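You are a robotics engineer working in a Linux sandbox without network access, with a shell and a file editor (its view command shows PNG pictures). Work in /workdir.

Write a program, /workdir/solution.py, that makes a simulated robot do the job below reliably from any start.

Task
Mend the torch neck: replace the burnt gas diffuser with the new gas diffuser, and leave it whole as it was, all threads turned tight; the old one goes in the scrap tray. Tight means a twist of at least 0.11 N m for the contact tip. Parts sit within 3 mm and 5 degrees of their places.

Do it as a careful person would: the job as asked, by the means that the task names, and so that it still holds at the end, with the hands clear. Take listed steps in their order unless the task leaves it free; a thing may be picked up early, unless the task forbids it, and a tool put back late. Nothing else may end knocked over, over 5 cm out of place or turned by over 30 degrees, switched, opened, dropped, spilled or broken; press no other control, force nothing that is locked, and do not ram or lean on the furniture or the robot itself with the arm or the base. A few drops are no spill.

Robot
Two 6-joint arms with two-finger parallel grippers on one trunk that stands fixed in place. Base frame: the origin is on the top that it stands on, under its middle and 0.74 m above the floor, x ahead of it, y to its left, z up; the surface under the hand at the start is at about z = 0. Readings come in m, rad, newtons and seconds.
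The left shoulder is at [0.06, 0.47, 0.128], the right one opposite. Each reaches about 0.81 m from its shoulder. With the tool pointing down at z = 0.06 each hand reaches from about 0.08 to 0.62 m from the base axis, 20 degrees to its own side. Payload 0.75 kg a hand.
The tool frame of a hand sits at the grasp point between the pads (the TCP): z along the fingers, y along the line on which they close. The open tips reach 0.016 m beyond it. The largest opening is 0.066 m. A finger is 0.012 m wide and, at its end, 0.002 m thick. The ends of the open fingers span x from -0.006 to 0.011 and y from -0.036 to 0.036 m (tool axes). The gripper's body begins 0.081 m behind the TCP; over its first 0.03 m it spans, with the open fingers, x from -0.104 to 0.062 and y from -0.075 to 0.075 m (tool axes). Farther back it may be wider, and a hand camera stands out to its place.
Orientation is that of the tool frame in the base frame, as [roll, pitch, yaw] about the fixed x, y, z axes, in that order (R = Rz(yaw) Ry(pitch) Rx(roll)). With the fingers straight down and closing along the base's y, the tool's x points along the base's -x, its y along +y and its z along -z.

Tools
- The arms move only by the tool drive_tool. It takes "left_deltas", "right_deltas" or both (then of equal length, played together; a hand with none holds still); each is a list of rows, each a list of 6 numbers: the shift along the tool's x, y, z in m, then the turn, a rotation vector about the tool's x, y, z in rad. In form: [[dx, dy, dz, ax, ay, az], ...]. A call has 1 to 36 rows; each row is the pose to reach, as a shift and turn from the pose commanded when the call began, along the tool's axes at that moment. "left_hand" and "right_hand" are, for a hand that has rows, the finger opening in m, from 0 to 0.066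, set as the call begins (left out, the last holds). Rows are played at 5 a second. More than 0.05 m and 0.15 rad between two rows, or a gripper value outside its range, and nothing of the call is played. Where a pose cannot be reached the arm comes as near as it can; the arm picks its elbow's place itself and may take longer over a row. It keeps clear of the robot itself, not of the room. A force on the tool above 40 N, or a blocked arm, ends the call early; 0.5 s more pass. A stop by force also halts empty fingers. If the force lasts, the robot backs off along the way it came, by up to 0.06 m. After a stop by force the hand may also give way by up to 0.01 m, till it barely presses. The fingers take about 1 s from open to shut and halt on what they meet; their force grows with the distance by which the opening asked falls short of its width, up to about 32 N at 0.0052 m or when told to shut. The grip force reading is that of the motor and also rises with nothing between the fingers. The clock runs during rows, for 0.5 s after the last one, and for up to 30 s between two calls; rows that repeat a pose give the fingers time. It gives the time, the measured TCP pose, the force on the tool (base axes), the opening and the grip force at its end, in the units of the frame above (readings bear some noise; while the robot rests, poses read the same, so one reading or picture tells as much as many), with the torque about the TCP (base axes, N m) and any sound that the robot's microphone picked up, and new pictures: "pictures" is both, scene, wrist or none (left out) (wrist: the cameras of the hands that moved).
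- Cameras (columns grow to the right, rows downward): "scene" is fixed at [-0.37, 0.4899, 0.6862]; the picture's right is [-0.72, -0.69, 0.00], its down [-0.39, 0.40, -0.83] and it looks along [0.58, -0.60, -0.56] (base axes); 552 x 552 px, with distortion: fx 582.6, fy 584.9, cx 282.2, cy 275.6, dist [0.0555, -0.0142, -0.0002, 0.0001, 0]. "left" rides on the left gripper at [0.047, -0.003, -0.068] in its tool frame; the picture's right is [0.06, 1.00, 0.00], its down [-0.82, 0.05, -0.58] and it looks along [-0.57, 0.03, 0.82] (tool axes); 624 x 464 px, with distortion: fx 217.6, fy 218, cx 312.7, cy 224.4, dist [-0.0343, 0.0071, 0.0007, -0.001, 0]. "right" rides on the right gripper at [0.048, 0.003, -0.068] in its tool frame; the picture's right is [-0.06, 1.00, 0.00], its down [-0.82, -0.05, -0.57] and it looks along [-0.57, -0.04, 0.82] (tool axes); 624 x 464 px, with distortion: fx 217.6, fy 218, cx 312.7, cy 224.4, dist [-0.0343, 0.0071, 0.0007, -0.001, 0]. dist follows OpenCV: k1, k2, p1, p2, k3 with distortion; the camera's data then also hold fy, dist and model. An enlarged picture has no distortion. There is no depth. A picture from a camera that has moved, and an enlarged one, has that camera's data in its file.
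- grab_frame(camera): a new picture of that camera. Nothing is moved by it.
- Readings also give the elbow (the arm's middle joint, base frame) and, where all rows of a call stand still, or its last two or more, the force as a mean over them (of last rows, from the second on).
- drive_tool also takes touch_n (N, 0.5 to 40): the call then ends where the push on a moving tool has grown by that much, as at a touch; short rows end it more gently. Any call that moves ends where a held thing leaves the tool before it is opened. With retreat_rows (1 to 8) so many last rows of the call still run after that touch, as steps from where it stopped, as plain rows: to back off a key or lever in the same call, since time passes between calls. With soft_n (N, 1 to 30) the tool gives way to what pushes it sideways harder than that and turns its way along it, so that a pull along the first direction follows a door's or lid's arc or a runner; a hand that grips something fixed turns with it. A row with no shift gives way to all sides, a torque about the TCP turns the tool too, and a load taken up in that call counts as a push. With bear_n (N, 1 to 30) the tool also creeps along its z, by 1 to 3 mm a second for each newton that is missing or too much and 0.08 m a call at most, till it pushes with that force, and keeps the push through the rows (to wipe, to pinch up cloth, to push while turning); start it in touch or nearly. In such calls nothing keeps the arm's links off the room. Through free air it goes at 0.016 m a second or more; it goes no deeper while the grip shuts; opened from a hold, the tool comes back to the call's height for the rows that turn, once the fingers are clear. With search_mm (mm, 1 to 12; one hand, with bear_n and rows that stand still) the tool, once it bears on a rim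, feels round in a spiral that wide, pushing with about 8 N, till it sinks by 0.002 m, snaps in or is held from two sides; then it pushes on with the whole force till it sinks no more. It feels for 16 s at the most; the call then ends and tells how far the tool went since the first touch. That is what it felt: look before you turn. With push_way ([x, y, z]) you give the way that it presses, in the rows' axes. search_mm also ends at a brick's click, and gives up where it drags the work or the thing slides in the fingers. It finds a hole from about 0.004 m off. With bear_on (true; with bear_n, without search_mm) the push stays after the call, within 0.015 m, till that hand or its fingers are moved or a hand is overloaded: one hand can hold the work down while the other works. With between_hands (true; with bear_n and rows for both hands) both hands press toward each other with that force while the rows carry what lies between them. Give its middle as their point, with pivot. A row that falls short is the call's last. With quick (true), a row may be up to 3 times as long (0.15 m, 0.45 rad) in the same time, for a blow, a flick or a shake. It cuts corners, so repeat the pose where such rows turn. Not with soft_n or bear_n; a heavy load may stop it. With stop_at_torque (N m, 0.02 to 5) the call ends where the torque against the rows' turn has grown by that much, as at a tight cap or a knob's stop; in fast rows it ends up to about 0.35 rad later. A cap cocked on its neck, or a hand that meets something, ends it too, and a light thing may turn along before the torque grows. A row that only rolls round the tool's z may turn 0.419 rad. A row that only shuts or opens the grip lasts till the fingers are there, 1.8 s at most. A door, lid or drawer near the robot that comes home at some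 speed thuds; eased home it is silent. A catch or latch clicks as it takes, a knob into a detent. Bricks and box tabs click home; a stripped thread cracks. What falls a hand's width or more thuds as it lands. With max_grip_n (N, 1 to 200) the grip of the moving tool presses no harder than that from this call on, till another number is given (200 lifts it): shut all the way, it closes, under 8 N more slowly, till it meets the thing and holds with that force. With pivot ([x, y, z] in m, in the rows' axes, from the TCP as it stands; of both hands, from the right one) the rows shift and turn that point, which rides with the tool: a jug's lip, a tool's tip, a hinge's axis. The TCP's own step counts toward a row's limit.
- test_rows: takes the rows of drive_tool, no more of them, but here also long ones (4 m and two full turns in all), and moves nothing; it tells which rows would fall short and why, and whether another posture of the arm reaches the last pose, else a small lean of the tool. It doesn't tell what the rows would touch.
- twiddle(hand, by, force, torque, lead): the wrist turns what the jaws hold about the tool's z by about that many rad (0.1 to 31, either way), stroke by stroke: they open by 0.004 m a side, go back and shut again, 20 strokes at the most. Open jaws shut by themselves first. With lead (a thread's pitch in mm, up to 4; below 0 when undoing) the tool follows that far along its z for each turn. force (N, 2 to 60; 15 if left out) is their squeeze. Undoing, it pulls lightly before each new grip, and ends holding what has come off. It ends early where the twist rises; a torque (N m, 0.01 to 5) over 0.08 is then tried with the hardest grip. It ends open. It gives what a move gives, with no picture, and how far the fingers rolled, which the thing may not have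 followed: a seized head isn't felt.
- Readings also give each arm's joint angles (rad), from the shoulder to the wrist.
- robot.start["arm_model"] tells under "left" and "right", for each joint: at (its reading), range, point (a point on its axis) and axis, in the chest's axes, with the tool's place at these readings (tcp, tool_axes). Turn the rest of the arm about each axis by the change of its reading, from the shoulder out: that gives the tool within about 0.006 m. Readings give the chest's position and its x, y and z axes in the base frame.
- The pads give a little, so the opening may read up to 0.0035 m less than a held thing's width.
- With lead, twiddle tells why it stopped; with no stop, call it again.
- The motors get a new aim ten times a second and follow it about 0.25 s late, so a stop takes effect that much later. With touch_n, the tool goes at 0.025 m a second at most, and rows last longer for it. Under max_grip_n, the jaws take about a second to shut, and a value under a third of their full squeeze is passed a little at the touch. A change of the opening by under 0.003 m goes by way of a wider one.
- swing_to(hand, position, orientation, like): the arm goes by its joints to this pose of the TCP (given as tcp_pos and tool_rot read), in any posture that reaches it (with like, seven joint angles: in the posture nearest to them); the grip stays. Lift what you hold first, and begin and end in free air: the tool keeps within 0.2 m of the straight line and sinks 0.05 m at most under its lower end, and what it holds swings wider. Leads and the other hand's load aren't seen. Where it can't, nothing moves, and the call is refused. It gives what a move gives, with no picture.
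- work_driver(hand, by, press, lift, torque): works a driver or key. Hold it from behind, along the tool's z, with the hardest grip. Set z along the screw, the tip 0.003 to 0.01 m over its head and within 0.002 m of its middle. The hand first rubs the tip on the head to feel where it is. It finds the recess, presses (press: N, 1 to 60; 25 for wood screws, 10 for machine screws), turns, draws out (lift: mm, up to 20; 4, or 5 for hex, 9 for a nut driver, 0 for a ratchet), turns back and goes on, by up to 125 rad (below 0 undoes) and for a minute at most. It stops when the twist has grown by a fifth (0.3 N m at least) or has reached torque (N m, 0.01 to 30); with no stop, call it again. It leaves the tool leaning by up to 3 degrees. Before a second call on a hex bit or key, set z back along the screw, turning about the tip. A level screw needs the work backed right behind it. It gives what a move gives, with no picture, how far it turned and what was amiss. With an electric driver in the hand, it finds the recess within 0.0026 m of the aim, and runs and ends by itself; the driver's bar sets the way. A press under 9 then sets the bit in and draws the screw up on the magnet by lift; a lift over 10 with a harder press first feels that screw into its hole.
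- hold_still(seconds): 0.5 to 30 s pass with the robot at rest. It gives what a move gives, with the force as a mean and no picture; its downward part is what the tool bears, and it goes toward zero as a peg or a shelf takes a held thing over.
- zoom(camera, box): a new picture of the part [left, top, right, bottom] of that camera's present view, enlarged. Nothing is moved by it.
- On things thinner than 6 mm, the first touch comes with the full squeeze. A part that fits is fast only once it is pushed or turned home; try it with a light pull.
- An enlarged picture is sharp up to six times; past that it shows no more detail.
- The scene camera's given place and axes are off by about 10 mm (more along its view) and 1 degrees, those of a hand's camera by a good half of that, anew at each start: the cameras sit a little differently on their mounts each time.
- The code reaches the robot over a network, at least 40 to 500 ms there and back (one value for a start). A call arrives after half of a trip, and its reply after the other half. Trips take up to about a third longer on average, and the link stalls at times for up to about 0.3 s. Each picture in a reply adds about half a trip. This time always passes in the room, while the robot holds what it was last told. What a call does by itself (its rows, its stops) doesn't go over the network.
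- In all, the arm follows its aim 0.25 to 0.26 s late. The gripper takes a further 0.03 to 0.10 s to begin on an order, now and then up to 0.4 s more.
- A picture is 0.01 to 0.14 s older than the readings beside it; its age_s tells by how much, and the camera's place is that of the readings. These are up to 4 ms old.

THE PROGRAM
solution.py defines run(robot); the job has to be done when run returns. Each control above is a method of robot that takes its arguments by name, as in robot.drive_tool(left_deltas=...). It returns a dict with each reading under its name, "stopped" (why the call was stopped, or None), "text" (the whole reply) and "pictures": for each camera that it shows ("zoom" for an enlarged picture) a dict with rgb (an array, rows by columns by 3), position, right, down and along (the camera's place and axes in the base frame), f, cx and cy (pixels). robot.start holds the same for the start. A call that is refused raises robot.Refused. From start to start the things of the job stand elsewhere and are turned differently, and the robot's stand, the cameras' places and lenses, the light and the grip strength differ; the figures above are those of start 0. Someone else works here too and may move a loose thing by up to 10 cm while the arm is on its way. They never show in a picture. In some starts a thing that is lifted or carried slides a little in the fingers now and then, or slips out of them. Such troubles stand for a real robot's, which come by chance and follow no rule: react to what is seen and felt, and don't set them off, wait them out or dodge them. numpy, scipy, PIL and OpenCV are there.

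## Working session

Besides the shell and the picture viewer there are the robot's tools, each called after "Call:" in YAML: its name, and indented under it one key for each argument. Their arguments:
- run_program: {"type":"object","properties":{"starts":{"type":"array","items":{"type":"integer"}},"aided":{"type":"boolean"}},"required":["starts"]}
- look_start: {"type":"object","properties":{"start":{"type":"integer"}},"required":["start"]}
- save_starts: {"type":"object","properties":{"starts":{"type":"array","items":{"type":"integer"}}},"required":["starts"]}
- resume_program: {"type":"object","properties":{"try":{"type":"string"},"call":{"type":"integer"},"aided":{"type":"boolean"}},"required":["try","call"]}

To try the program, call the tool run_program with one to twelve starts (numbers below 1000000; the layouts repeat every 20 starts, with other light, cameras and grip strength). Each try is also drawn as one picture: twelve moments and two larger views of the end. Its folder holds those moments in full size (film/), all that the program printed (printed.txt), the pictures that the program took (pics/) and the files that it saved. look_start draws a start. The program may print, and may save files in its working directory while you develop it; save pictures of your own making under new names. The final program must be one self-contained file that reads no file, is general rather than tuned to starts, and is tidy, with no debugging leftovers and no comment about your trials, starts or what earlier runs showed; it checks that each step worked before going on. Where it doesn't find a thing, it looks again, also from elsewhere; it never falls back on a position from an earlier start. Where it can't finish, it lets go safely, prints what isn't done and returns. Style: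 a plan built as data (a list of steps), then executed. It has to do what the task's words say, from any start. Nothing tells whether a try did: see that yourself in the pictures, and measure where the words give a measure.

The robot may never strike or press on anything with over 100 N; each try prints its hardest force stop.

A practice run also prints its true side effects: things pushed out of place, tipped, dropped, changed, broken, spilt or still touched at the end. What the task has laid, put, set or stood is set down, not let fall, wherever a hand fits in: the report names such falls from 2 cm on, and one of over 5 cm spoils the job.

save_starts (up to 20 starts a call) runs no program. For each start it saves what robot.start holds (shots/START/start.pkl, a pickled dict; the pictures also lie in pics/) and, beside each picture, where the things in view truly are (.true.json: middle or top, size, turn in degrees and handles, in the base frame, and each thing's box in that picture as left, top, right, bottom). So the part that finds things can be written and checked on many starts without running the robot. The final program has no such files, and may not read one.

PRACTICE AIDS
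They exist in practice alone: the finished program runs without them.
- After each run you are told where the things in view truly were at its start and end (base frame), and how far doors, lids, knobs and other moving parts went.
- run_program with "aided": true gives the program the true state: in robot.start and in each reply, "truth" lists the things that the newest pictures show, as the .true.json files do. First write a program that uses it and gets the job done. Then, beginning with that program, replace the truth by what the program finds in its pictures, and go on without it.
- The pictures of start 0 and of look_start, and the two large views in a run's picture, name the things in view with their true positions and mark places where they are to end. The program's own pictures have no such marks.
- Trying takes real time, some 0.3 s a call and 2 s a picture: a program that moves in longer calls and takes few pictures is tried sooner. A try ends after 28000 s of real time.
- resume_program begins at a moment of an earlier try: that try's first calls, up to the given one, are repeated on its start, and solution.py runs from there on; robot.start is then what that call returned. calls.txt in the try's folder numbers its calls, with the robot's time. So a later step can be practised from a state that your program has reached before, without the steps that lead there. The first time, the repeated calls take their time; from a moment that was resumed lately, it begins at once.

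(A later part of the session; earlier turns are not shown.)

View /workdir/dev/m0.png

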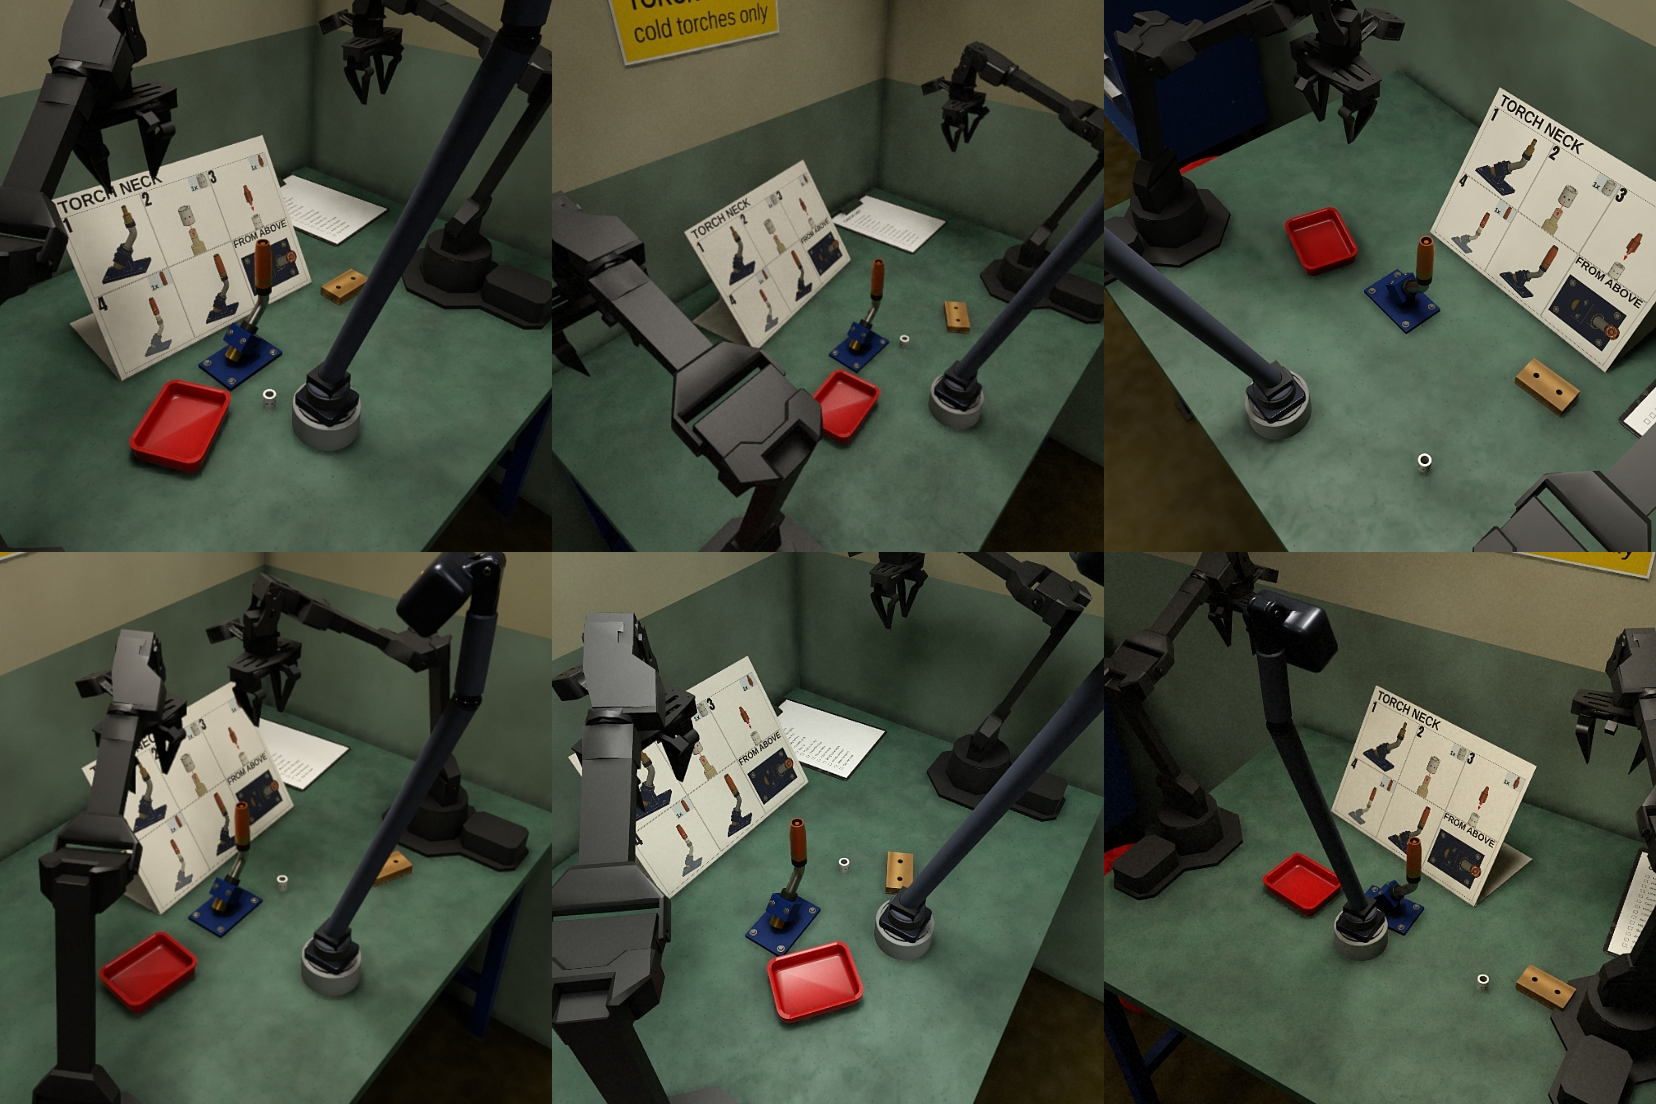

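View /workdir/dev/m6.png

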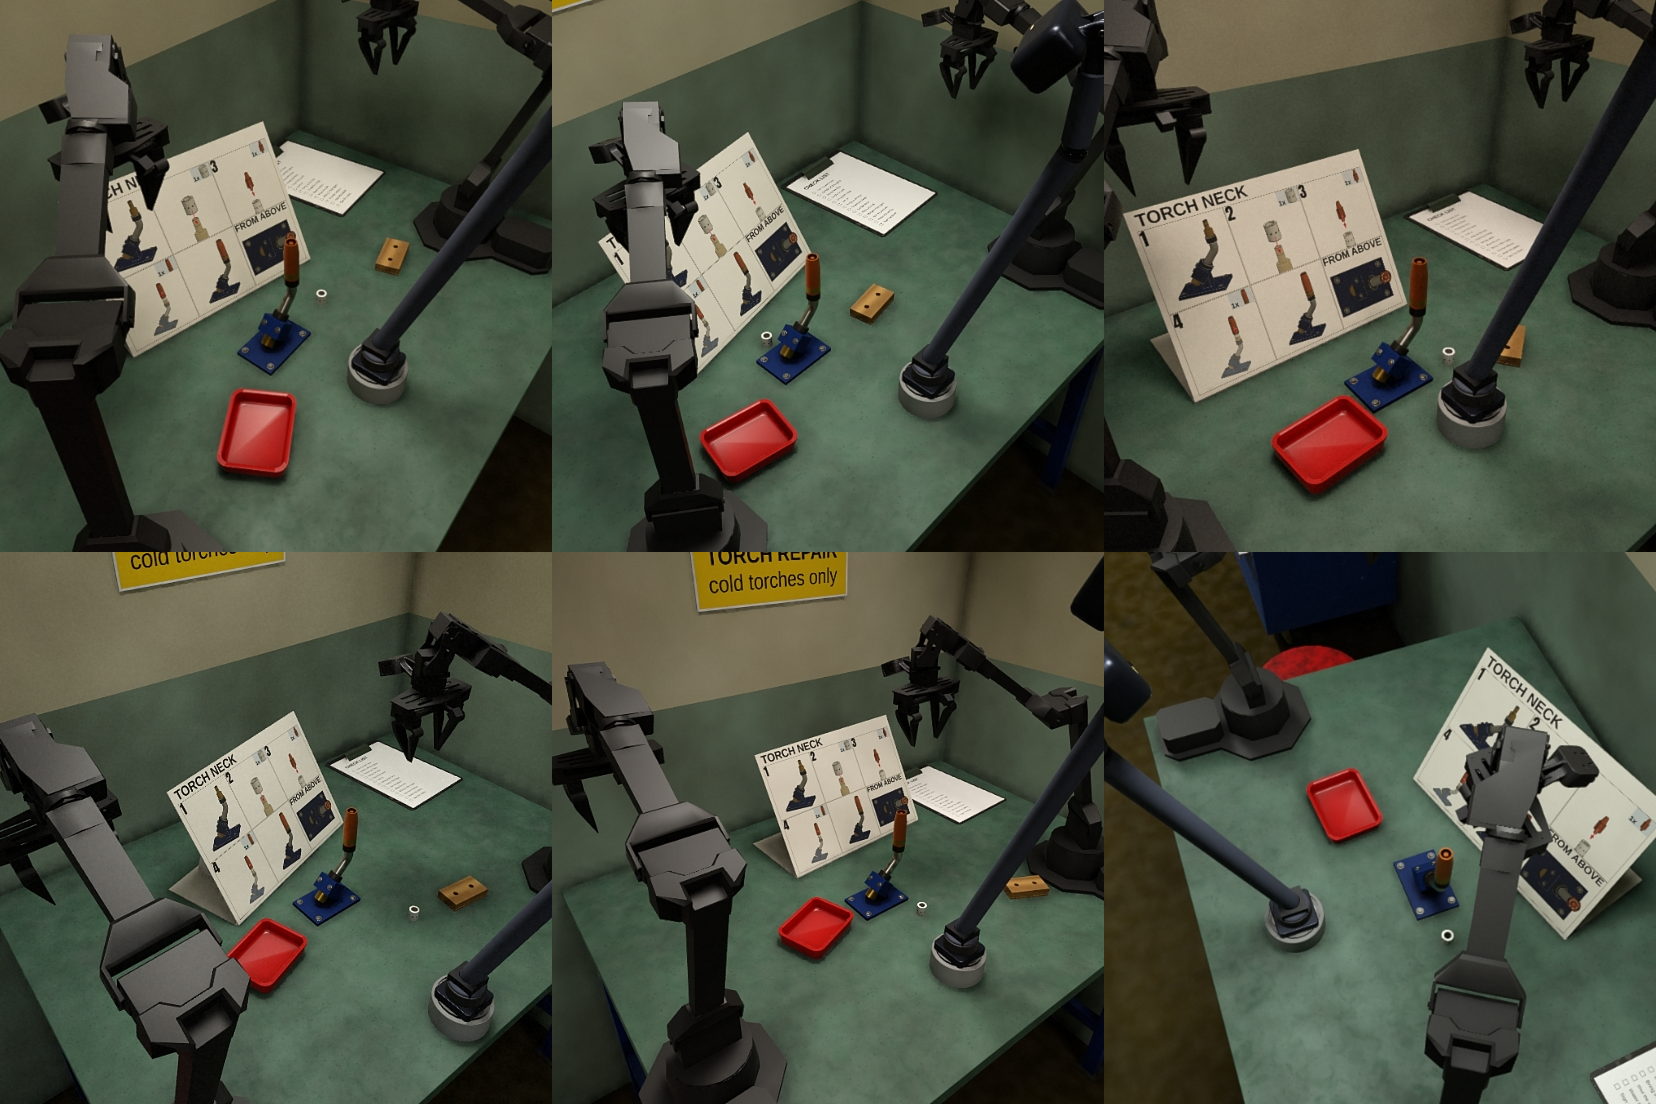

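View /workdir/dev/m12.png

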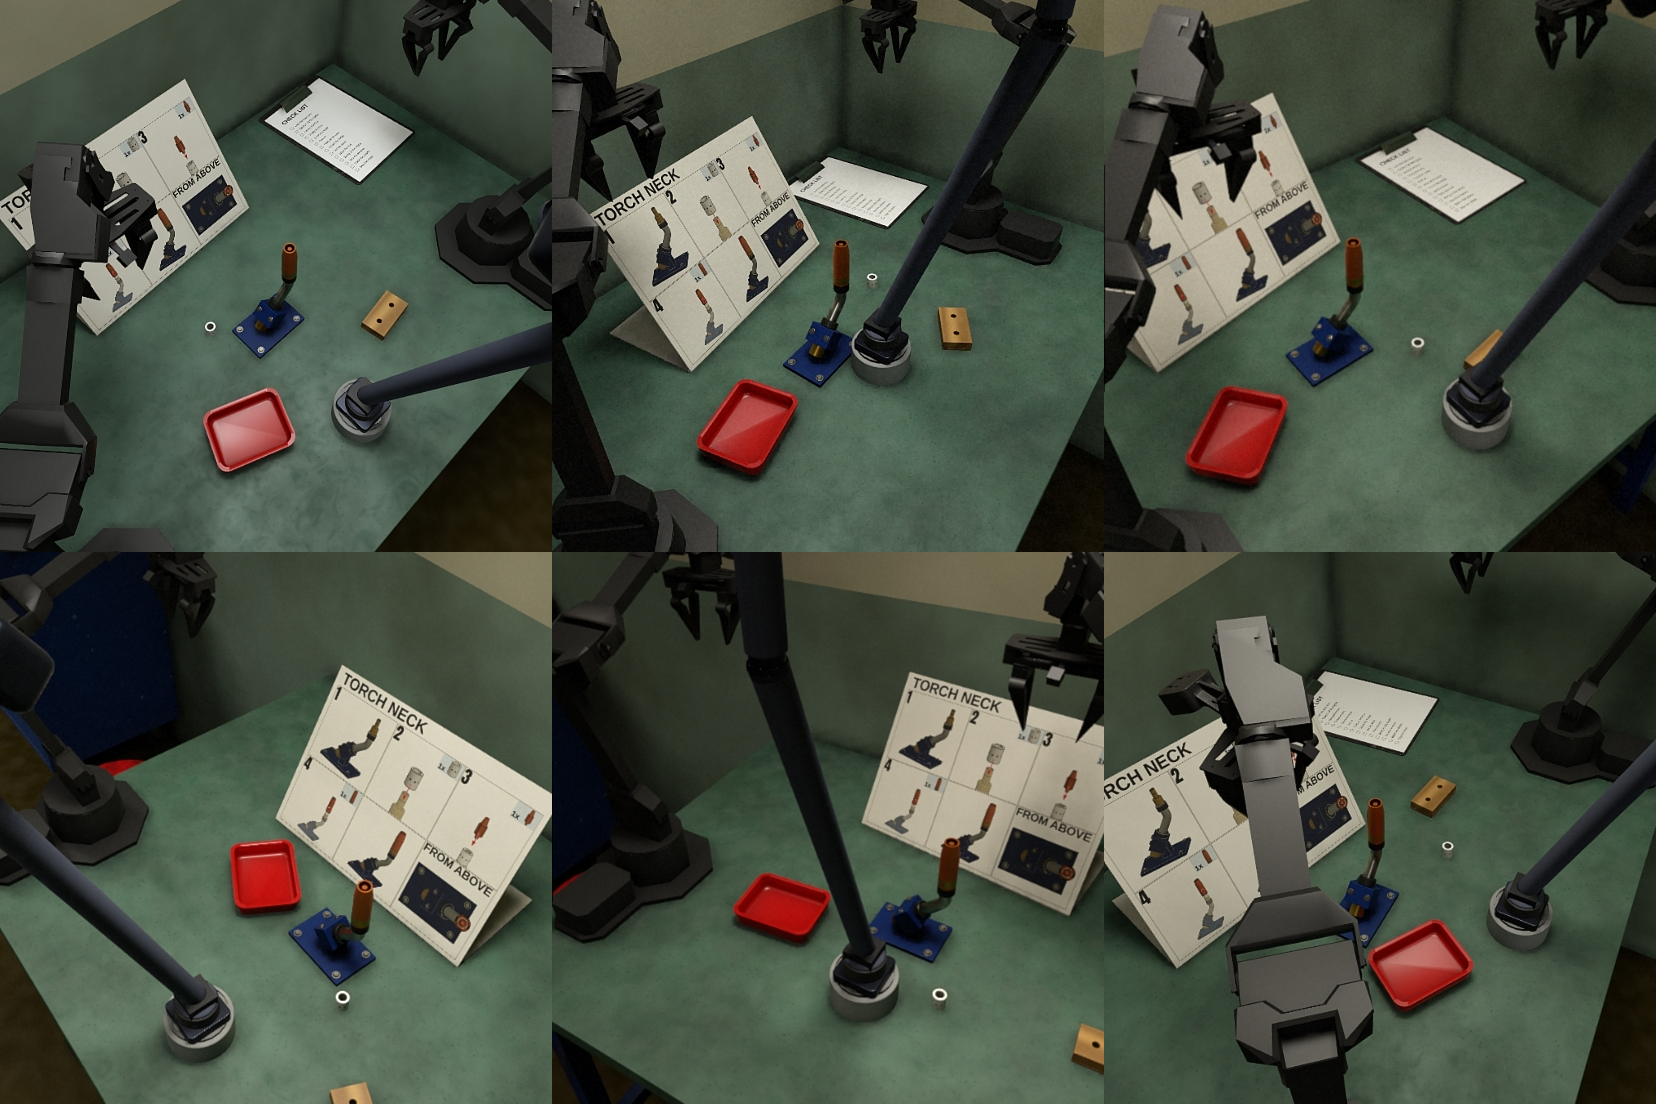

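View /workdir/dev/m18.png

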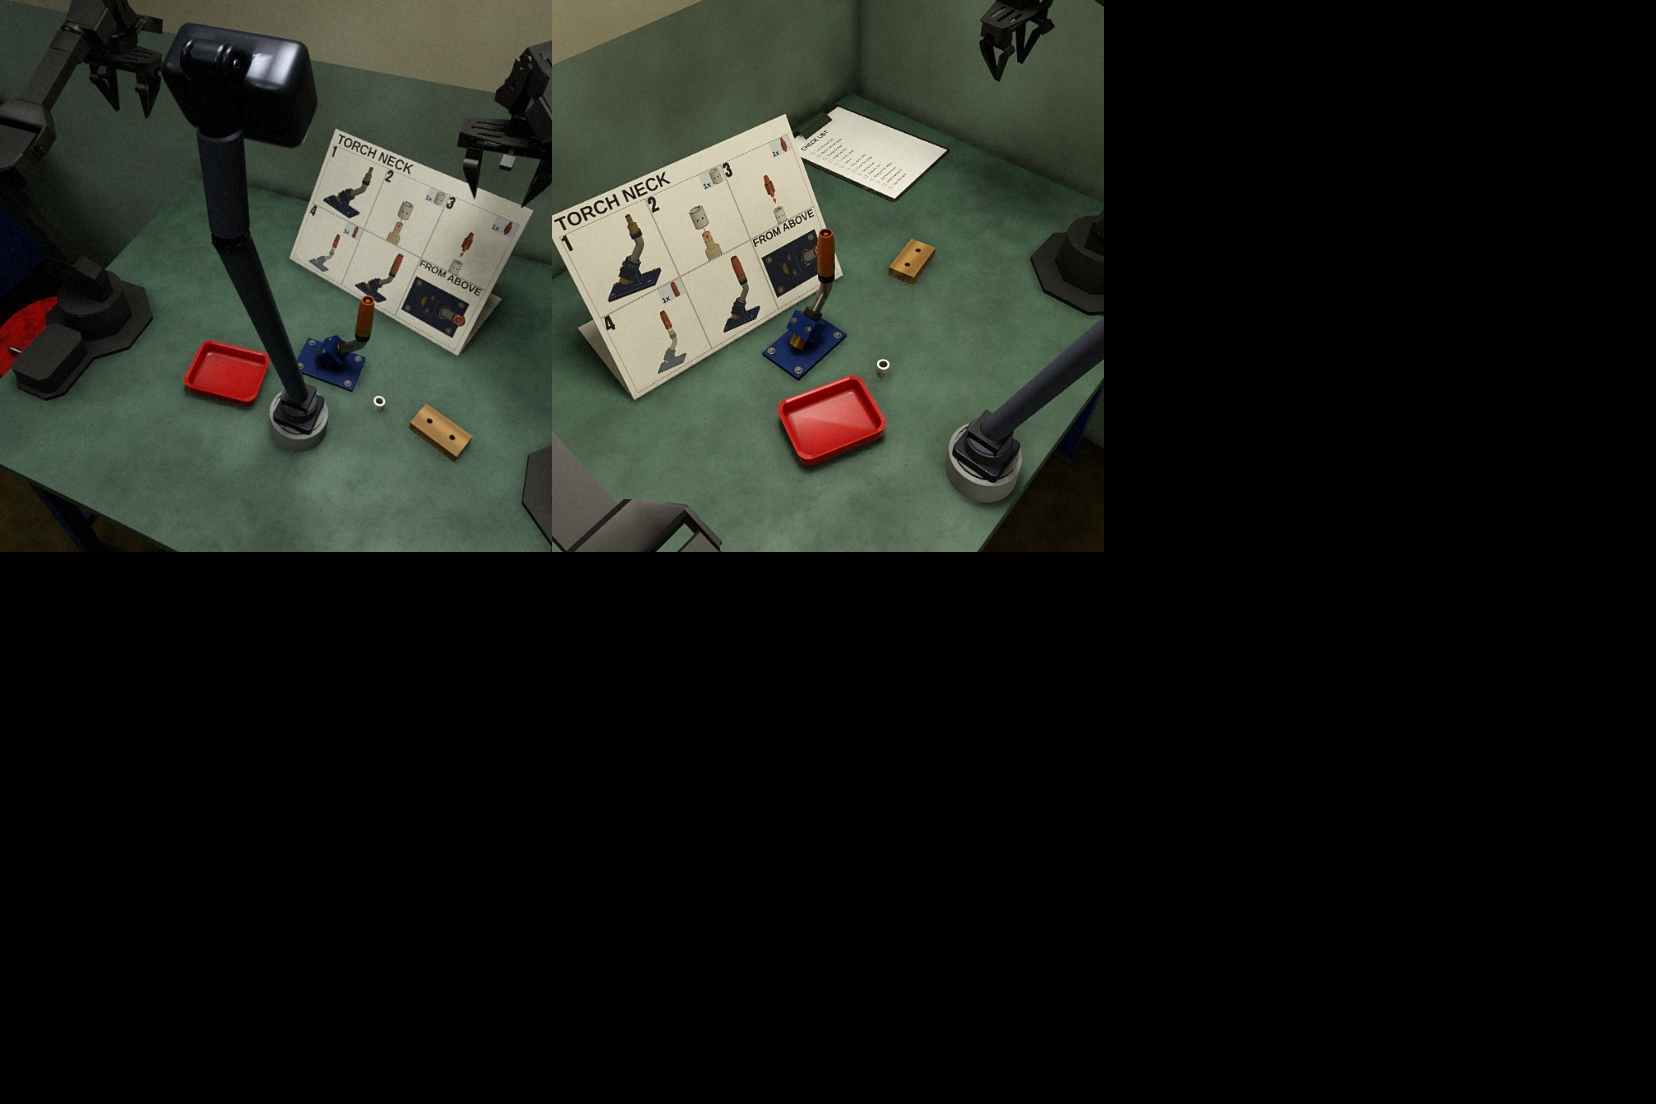

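```bash
cd /workdir; cat > solution.py <<'E'
import os, sys, time
def run(robot):
    print(os.getcwd(), os.listdir('.'), sys.version, os.path.exists('/workdir/dev'))
    print([a for a in dir(robot) if not a.startswith('__')])
    for box in ([40,130,320,410],[130,170,230,270],[200,130,300,230],[200,215,310,325],[80,270,180,370],[60,180,160,280],[215,225,307,317],[190,300,290,400],[240,370,300,430],[310,255,380,325]):
        t=time.time()
        r=robot.zoom(camera='scene',box=box)
        p=r['pictures']['zoom']
        print(time.time()-t, r['text'], {k:(v if k!='rgb' else v.shape) for k,v in p.items()})
    print(r.keys())
    print(robot.start.get('truth'))
E
```

```text
(no output)
```

Call:
run_program:
  starts: [0]
  aided: true

```text
start 0: the program ran to its end; ended at 6 s after 10 calls; force stops 0; side effects: none; picture: runs/003_start0/film.png
truly, at the start (base frame, m): gas diffuser middle [0.087, 0.031, 0.012], turned 157.0 degrees; contact tip middle [0.19, -0.06, 0.187], turned -90.0 degrees; gas shroud middle [0.19, -0.06, 0.171], turned -90.0 degrees; scrap tray top [0.14, 0.156, 0.004], turned -63.0 degrees; leaflet middle [0.368, -0.056, 0.133], turned -95.0 degrees; scrap tray middle [0.14, 0.156, 0.015], turned -63.0 degrees; clipboard middle [0.47, -0.5, 0.009], turned -86.0 degrees; tip block middle [0.189, -0.285, 0.01], turned -92.0 degrees
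truly, at the end (base frame, m): gas diffuser middle [0.087, 0.031, 0.012], turned 157.0 degrees; contact tip middle [0.19, -0.06, 0.187], turned -90.0 degrees; gas shroud middle [0.19, -0.06, 0.171], turned -90.0 degrees; scrap tray top [0.14, 0.156, 0.004], turned -63.0 degrees; leaflet middle [0.368, -0.056, 0.133], turned -95.0 degrees; scrap tray middle [0.14, 0.156, 0.015], turned -63.0 degrees; clipboard middle [0.47, -0.5, 0.009], turned -86.0 degrees; tip block middle [0.189, -0.285, 0.01], turned -92.0 degrees
ge_s': 0.018, 'rgb': (552, 552, 3)}
1.346095323562622 6.00 times; it has an f, cx and cy of its own {'position': array([-0.37  ,  0.4899,  0.6862]), 'right': array([-0.7195, -0.6945,  0.    ]), 'down': array([-0.3858,  0.3997, -0.8315]), 'along': array([ 0.5775, -0.5983, -0.5555]), 'f': 3497.8, 'cx': 402.8, 'cy': 303.4, 'age_s': 0.037, 'rgb': (552, 552, 3)}
1.3339731693267822 5.53 times; it has an f, cx and cy of its own {'position': array([-0.37  ,  0.4899,  0.6862]), 'right': array([-0.7195, -0.6945,  0.    ]), 'down': array([-0.3858,  0.3997, -0.8315]), 'along': array([ 0.5775, -0.5983, -0.5555]), 'f': 3219.3, 'cx': 508.8, 'cy': -132.6, 'age_s': 0.017, 'rgb': (552, 552, 3)}
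1.281496286392212 9.22 times; it has an f, cx and cy of its own {'position': array([-0.37  ,  0.4899,  0.6862]), 'right': array([-0.7195, -0.6945,  0.    ]), 'down': array([-0.3858,  0.3997, -0.8315]), 'along': array([ 0.5775, -0.5983, -0.5555]), 'f': 5370.0, 'cx': 388.1, 'cy': -862.8, 'age_s': 0.043, 'rgb': (552, 552, 3)}
1.150834083557129 7.90 times; it has an f, cx and cy of its own {'position': array([-0.37  ,  0.4899,  0.6862]), 'right': array([-0.7195, -0.6945,  0.    ]), 'down': array([-0.3858,  0.3997, -0.8315]), 'along': array([ 0.5775, -0.5983, -0.5555]), 'f': 4602.9, 'cx': -219.4, 'cy': 162.8, 'age_s': 0.046, 'rgb': (552, 552, 3)}
dict_keys(['stopped', 'text', '7.90 times; it has an f, cx and cy of its own', 'truth', 'pictures'])
[{'name': 'gas diffuser', 'centre': [0.087, 0.031, 0.012], 'size': [0.02, 0.02, 0.024], 'yaw': 157.0, 'tilt': 0, 'foot_top_z': [0.0, 0.024]}, {'name': 'contact tip', 'centre': [0.19, -0.06, 0.187], 'size': [0.016, 0.014, 0.042], 'yaw': -90.0, 'tilt': 0, 'foot_top_z': [0.166, 0.208]}, {'name': 'gas shroud', 'centre': [0.19, -0.06, 0.171], 'size': [0.027, 0.027, 0.078], 'yaw': -90.0, 'tilt': 0, 'foot_top_z': [0.132, 0.21]}, {'name': 'scrap tray', 'top': [0.14, 0.156, 0.004], 'size': [0.124, 0.094], 'yaw': -63.0}, {'name': 'leaflet', 'centre': [0.368, -0.056, 0.133], 'size': [0.42, 0.193, 0.265], 'yaw': -95.0, 'tilt': 0, 'foot_top_z': [0.0, 0.265]}, {'name': 'scrap tray', 'centre': [0.14, 0.156, 0.015], 'size': [0.13, 0.1, 0.03], 'yaw': -63.0, 'tilt': 0, 'foot_top_z': [0.0, 0.03]}, {'name': 'clipboard', 'centre': [0.47, -0.5, 0.009], 'size': [0.228, 0.32, 0.018], 'yaw': -86.0, 'tilt': 0, 'foot_top_z': [0.0, 0.018]}, {'name': 'tip block', 'centre': [0.189, -0.285, 0.01], 'size': [0.09, 0.05, 0.02], 'yaw': -92.0, 'tilt': 0, 'foot_top_z': [0.0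, 0.02]}]
```

```bash
cd /workdir; ls -R runs/003_start0; head -c 1500 runs/003_start0/printed.txt; cat runs/003_start0/calls.txt; cat > dev/mont.py <<'E'
import sys, cv2, numpy as np, glob
def mont(files,out,cols=3,size=552,label=True):
    ims=[]
    for f in files:
        im=cv2.imread(f) if isinstance(f,str) else f
        s=size/max(im.shape[:2])
        im=cv2.resize(im,None,fx=s,fy=s,interpolation=cv2.INTER_AREA if s<1 else cv2.INTER_CUBIC)
        if label and isinstance(f,str): cv2.putText(im,f.split('/')[-1][:-4],(4,16),0,0.5,(0,255,255),1)
        ims.append(im)
    H=max(i.shape[0] for i in ims);W=max(i.shape[1] for i in ims)
    ims=[cv2.copyMakeBorder(i,0,H-i.shape[0],0,W-i.shape[1],0) for i in ims]
    while len(ims)%cols: ims.append(np.zeros_like(ims[0]))
    cv2.imwrite(out,np.vstack([np.hstack(ims[i:i+cols]) for i in range(0,len(ims),cols)]))
if __name__=='__main__':
    mont(sys.argv[4:],sys.argv[1],int(sys.argv[2]),int(sys.argv[3]))
E
python3 dev/mont.py dev/a.png 3 552 $(ls runs/003_start0/pics/*zoom*.png | tail -9)
```

```text
runs/003_start0:
calls.txt
film
film.png
pics
printed.txt
solution.py

runs/003_start0/film:
00_0s.png
01_0s.png
02_0s.png
03_5s.png
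04_5s.png
05_5s.png
06_5s.png
07_5s.png
08_5s.png
09_6s.png
10_6s.png
11_6s.png

runs/003_start0/pics:
000_left.json
000_left.png
000_right.json
000_right.png
000_scene.json
000_scene.png
001_zoom.json
001_zoom.png
002_zoom.json
002_zoom.png
003_zoom.json
003_zoom.png
004_zoom.json
004_zoom.png
005_zoom.json
005_zoom.png
006_zoom.json
006_zoom.png
007_zoom.json
007_zoom.png
008_zoom.json
008_zoom.png
009_zoom.json
009_zoom.png
010_zoom.json
010_zoom.png
/workdir/runs/003_start0 ['.link', 'solution.py', 'printed.txt', 'pics'] 3.13.15 (main, Aug  5 2026, 12:25:43) [GCC 15.3.0] True
['Refused', '_answer', '_n', 'start']
1.3450300693511963 1.99 times; it has an f, cx and cy of its own {'position': array([-0.37  ,  0.4899,  0.6862]), 'right': array([-0.7195, -0.6945,  0.    ]), 'down': array([-0.3858,  0.3997, -0.8315]), 'along': array([ 0.5775, -0.5983, -0.5555]), 'f': 1157.1, 'cx': 476.7, 'cy': 286.8, 'age_s': 0.034, 'rgb': (552, 552, 3)}
1.2126998901367188 5.54 times; it has an f, cx and cy of its own {'position': array([-0.37  ,  0.4899,  0.6862]), 'right': array([-0.7195, -0.6945,  0.    ]), 'down': array([-0.3858,  0.3997, -0.8315]), 'along': array([ 0.5775, -0.5983, -0.5555]), 'f': 3229.8, 'cx': 840.7, 'cy': 582.1, 'age_s': 0.03, 'rgb': (552, 552, 3)}
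1.0973782539367676 5.53 times; it has an f, cx and cy of its own {'position': array([-0.37  ,  0.4899,  0.6862]), 'right': array([-0.7195, -0.6945,  0.    ]), 'down': array([-0.3858,  0.3997, -0.8315]), 'along': array([ 0.5775, -0.5983, -0.5555]), 'f': 3222.0, 'cx': 453.6, 'cy': 800.9, 'age_s': 0.036, 'rgb': (552, 552, 3)}
1.2779419422149658 5.02 times; it has an f, cx and cy of its own {'position': array([-0.37  ,  0.4899,  0.6862]), 'right': array([-0.7195, -0.6945,  0.    ]), 'down': array([-0.3858,  0.3997, -0.8315]), 'along': array([ 0.5775, -0.5983, -0.5555]), 'f': 2924.7, 'cx': 412.1, 'cy': 303.8, 'age_s': 0.019, 'rgb': (552, 552, 3)}
1.1258251667022705 5.56 times; it 1 0.2 s zoom
2 0.8 s zoom
3 1.3 s zoom
4 1.8 s zoom
5 2.4 s zoom
6 2.9 s zoom
7 3.5 s zoom
8 4.0 s zoom
9 4.6 s zoom
10 5.2 s zoom
```

View /workdir/dev/a.png

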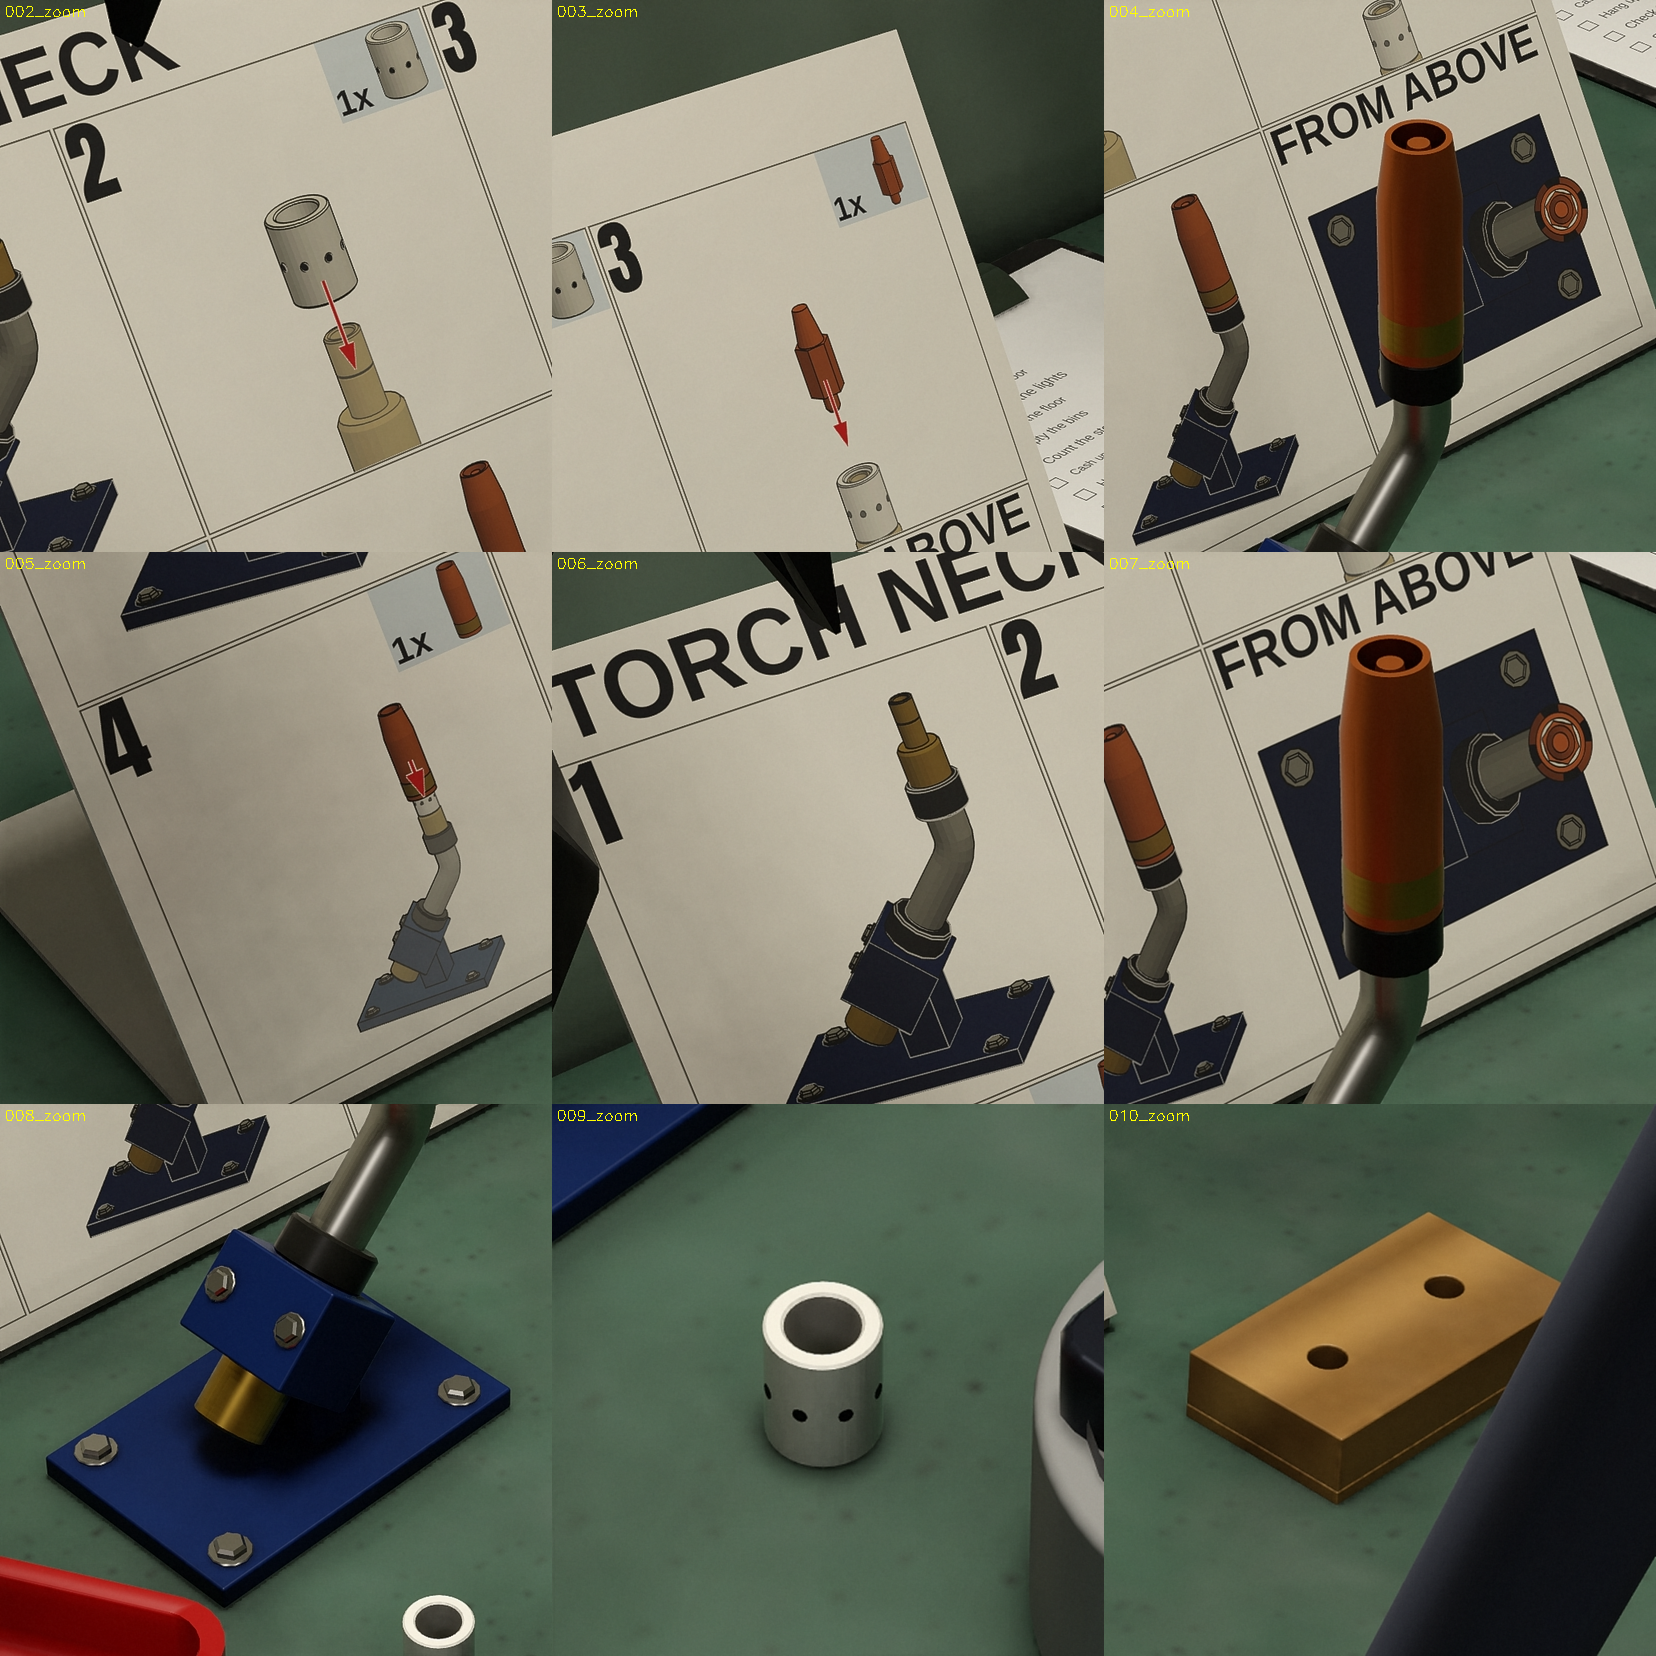

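```bash
cd /workdir; cat > dev/lib.py <<'E'
import numpy as np, pickle, os, cv2
from scipy.spatial.transform import Rotation as Rot
np.set_printoptions(precision=4, suppress=True, linewidth=200)
def rpy(r): return Rot.from_euler('xyz', r).as_matrix()
def rv(v): return Rot.from_rotvec(v).as_matrix()
def lg(R): return Rot.from_matrix(R).as_rotvec()
SH={'left':np.array([0.06,0.47,0.128]),'right':np.array([0.06,-0.47,0.128])}
def orient(az, tilt=0., roll=0.):
    u=np.array([np.cos(az),np.sin(az),0]); Z=np.array([0,0,1.])
    z=np.sin(tilt)*u-np.cos(tilt)*Z; x=-np.cos(tilt)*u-np.sin(tilt)*Z
    return np.c_[x,np.cross(z,x),z]@rv([0,0,roll])
def azim(h,p): d=np.array(p)-SH[h]; return np.arctan2(d[1],d[0])
class Log:
    def __init__(s,robot):
        s.r=robot; s.n=0; s.start=robot.start; s.Refused=robot.Refused
        os.makedirs('log',exist_ok=True); s.save('start',{},robot.start)
    def save(s,name,kw,r):
        r=dict(r)
        r['pictures']={c:{k:(cv2.imencode('.jpg',v[:,:,::-1],[1,97])[1] if k=='rgb' else v) for k,v in p.items()} for c,p in (r.get('pictures') or {}).items()}
        with open('log/all.pkl','ab') as f: pickle.dump((s.n,name,kw,r),f)
        s.n+=1
    def __getattr__(s,name):
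        def f(**kw):
            r=getattr(s.r,name)(**kw); s.save(name,kw,r); return r
        return f
def load(run):
    out=[]
    with open(f'{run}/log/all.pkl','rb') as f:
        while True:
            try: e=pickle.load(f)
            except EOFError: break
            for p in e[3]['pictures'].values(): p['rgb']=cv2.imdecode(p['rgb'],1)[:,:,::-1].copy()
            out.append(e)
    return out
def project(p,X):
    d=np.atleast_2d(X)-p['position']; x=d@p['right']/(d@p['along']); y=d@p['down']/(d@p['along'])
    if 'dist' in p:
        k1,k2,p1,p2,k3=p['dist']; r2=x*x+y*y; k=1+k1*r2+k2*r2**2
        x,y=x*k+2*p1*x*y+p2*(r2+2*x*x), y*k+p1*(r2+2*y*y)+2*p2*x*y
    return np.c_[p['cx']+p['f']*x,p['cy']+p.get('fy',p['f'])*y]
class Bot:
    def __init__(s,robot):
        s.r=Log(robot); s.last=dict(robot.start)
    def pose(s,h): return np.array(s.last[h+'_tcp_pos']), rpy(s.last[h+'_tool_rot'])
    def upd(s,r): s.last.update(r); return r
    def show(s,h,tag=''):
        l=s.last; print(tag,h,'t',l['t'],'p',l[h+'_tcp_pos'],'rot',l[h+'_tool_rot'],'F',l[h+'_wrist_force'],'M',l[h+'_moment'],'w',l[h+'_width'],l[h+'_finger_force'],'q',l[h+'_joint angles'],'stop',l['stopped'])
    def rel(s,h,dp,dr=(0,0,0),step=0.02,hold=0,n=None,**kw):
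        p,R=s.pose(h); dp=R.T@np.array(dp,float); dr=R.T@np.array(dr,float)
        n=n or max(1,int(np.ceil(max(np.linalg.norm(dp)/step,np.linalg.norm(dr)/0.12))))
        n=min(n,36-hold)
        rows=[[float(x) for x in np.r_[dp,dr]*min(1,(i+1)/n)] for i in range(n+hold)]
        return s.upd(s.r.drive_tool(**{h+'_deltas':rows},**kw))
    def go(s,h,p1,R1,it=1,**kw):
        for i in range(it):
            p,R=s.pose(h); r=s.rel(h,np.array(p1)-p,lg(R1@R.T),**kw)
            p,R=s.pose(h); print('   go err mm',(p-p1)*1e3,'deg',np.degrees(lg(R@R1.T)),r['stopped'])
        return r
    def grip(s,h,w,n=2,**kw):
        return s.upd(s.r.drive_tool(**{h+'_deltas':[[0.]*6]*n,h+'_hand':w},**kw))
    def frame(s,c): return s.r.grab_frame(camera=c)['pictures'][c]
    def zoom(s,c,uv,half):
        W,H=(552,552) if c=='scene' else (624,464)
        hy=half*H/W
        u=np.clip(uv[0],half,W-half); v=np.clip(uv[1],hy,H-hy)
        return s.r.zoom(camera=c,box=[int(round(x)) for x in (u-half,v-hy,u+half,v+hy)])['pictures']['zoom']
def truth(r,name):
    for t in r['truth']:
        if t['name']==name and 'centre' in t: return t
E
cat > solution.py <<'E'
import sys; sys.path.insert(0,'/workdir/dev')
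from lib import *
def run(robot):
    b=Bot(robot); h='right'
    T=np.array([0.24,-0.06,0.0]); az=azim(h,T); u=np.array([np.cos(az),np.sin(az),0]); Z=np.array([0,0,1.])
    b.show(h)
    for back,z,tilt,roll in [(0.12,0.28,0,0),(0.06,0.25,0,0),(0.0,0.25,0,0),(0.0,0.25,0,1.0),(0.0,0.25,0,-1.0),(0.06,0.25,0.6,0),(0.06,0.18,0.6,0)]:
        r=b.go(h,T-u*back+Z*z,orient(az,tilt,roll),it=3)
        b.show(h)
        p=b.frame(h)
        b.zoom(h,project(p,T+Z*0.19)[0],80)
    print(r['text'])
    p=b.frame('scene')
    # small steps
    for d in ([1,0,0],[0,1,0],[0,0,1]):
      for sg in (1,-1):
        for i in range(6):
            p0,R0=b.pose(h); b.rel(h,np.array(d)*0.001*sg); p1,R1=b.pose(h)
            print(d,sg,(p1-p0)*1e3,np.degrees(lg(R1@R0.T)),b.last[h+'_wrist_force'])
E
```

```text
(no output)
```

Call:
run_program:
  starts: [1]
  aided: true

```text
start 1: the program ran to its end; ended at 66 s after 72 calls; force stops 0; side effects: none; picture: runs/004_start1/film.png
truly, at the start (base frame, m): gas diffuser middle [0.17, -0.079, 0.012], turned -43.0 degrees; gas shroud middle [0.24, -0.06, 0.171], turned -90.0 degrees; scrap tray top [0.164, 0.15, 0.004], turned -83.0 degrees; clipboard middle [0.52, -0.5, 0.009], turned -86.0 degrees; tip block middle [0.124, -0.232, 0.01], turned -55.0 degrees
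truly, at the end (base frame, m): gas diffuser middle [0.17, -0.079, 0.012], turned -43.0 degrees; gas shroud middle [0.24, -0.06, 0.171], turned -90.0 degrees; scrap tray top [0.164, 0.15, 0.004], turned -83.0 degrees; tip block middle [0.124, -0.232, 0.01], turned -55.0 degrees; scrap tray middle [0.164, 0.15, 0.015], turned -83.0 degrees; leaflet middle [0.535, -0.04, 0.133], turned -82.0 degrees
 a turn about the tool's z of: [2.967, -2.967]
chest position: [-0.0001, 0.0, 0.128]
chest axes: [[1.0, 0.0, 0.0], [0.0, 1.0, 0.0], [0.0, 0.0, 1.0]]
[1, 0, 0] 1 [-0.2  0.  -0.1] [0. 0. 0.] [-1.9, -3.1, 3.8]
[1, 0, 0] 1 [ 0.5 -0.2 -0.1] [0. 0. 0.] [-3.2, -5.2, -0.2]
[1, 0, 0] 1 [ 0.6 -0.1 -0.2] [0. 0. 0.] [-3.1, -5.0, -0.5]
[1, 0, 0] 1 [ 0.7 -0.2  0.2] [0. 0. 0.] [-4.2, -5.6, -2.1]
[1, 0, 0] 1 [ 0.5 -0.2  0.1] [0. 0. 0.] [-3.5, -4.9, 0.5]
[1, 0, 0] 1 [ 1.1 -0.3 -0.2] [ 0.      0.     -0.0573] [-3.0, -3.9, 2.1]
[1, 0, 0] -1 [ 0.2 -0.1 -0.2] [-0.1045  0.047  -0.    ] [-4.0, -3.8, 1.6]
[1, 0, 0] -1 [-0.2  0.4  0. ] [ 0.1045 -0.047   0.    ] [0.2, -3.3, 3.1]
[1, 0, 0] -1 [-0.3  0.1  0. ] [0. 0. 0.] [-1.5, -6.8, 0.0]
[1, 0, 0] -1 [-1.2  0.7  0. ] [0. 0. 0.] [-0.2, -3.6, 0.7]
[1, 0, 0] -1 [-1.   0.3  0.1] [-0.      0.      0.1146] [0.0, -1.8, 2.7]
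[1, 0, 0] -1 [-0.4  0.1 -0.2] [0. 0. 0.] [3.0, 3.5, 5.5]
[0, 1, 0] 1 [-1.1  0.7 -0.5] [ 0.     -0.     -0.1146] [0.3, -0.2, 4.6]
[0, 1, 0] 1 [-0.2  0.2  0. ] [0. 0. 0.] [-1.6, -6.3, 0.8]
[0, 1, 0] 1 [-0.8  0.3 -0.3] [-0.1045  0.047  -0.    ] [-1.7, -6.1, -1.4]
[0, 1, 0] 1 [ 0.1  0.3 -0.4] [0. 0. 0.] [-3.2, -8.8, -2.2]
[0, 1, 0] 1 [ 0.1  0.3 -1.1] [-0.1568  0.0704 -0.    ] [-3.8, -9.7, -3.8]
[0, 1, 0] 1 [0.5 1.4 0.8] [ 0.1045 -0.047   0.    ] [-3.7, -10.9, -5.5]
[0, 1, 0] -1 [0.  0.2 0.2] [0. 0. 0.] [-2.6, -8.0, -3.2]
[0, 1, 0] -1 [0.1 0.1 0.2] [0. 0. 0.] [-2.2, -4.5, -2.4]
[0, 1, 0] -1 [0. 0. 0.] [0. 0. 0.] [0.0, -0.1, 1.4]
[0, 1, 0] -1 [-0.1 -0.1 -0.2] [0. 0. 0.] [2.4, 4.8, 4.4]
[0, 1, 0] -1 [ 0.2 -0.3 -0.3] [-0.1045  0.047  -0.    ] [1.7, 8.0, 4.1]
[0, 1, 0] -1 [-0.1 -0.8 -1.8] [-0.2091  0.0939  0.    ] [2.8, 7.4, 4.5]
[0, 0, 1] 1 [ 0.2 -0.3 -0.1] [0. 0. 0.] [1.0, 5.1, 0.5]
[0, 0, 1] 1 [ 0.1 -0.6  0. ] [-0.0523  0.0235  0.    ] [0.9, 1.7, -2.3]
[0, 0, 1] 1 [ 0.4 -0.6 -0.5] [-0.2091  0.0938  0.0573] [-1.7, 1.3, -3.6]
[0, 0, 1] 1 [ 0.1 -0.4  0. ] [-0.1046  0.0469 -0.    ] [-1.2, -0.2, -4.0]
[0, 0, 1] 1 [ 0.2 -0.5  0.1] [-0.0523  0.0234  0.0573] [-0.2, -2.3, -6.0]
[0, 0, 1] 1 [-0.5 -0.2  0. ] [-0.2092  0.0937 -0.1146] [-0.1, -3.2, -7.8]
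[0, 0, 1] -1 [-0.3  0.4  0.4] [ 0.1045 -0.047   0.    ] [0.8, -0.9, -3.4]
[0, 0, 1] -1 [0.  0.1 0.2] [0. 0. 0.] [1.0, 2.0, -1.6]
[0, 0, 1] -1 [0.  0.1 0.2] [ 0.1045 -0.047   0.    ] [0.6, 2.4, -0.7]
[0, 0, 1] -1 [0.4 0.5 0.6] [ 0.1568 -0.0704 -0.    ] [2.2, 3.2, 1.2]
[0, 0, 1] -1 [0.  0.  0.1] [0. 0. 0.] [1.6, 3.3, 0.6]
[0, 0, 1] -1 [0.3 0.8 0.1] [ 0.2613 -0.1174  0.    ] [2.2, 4.6, 3.5]
```

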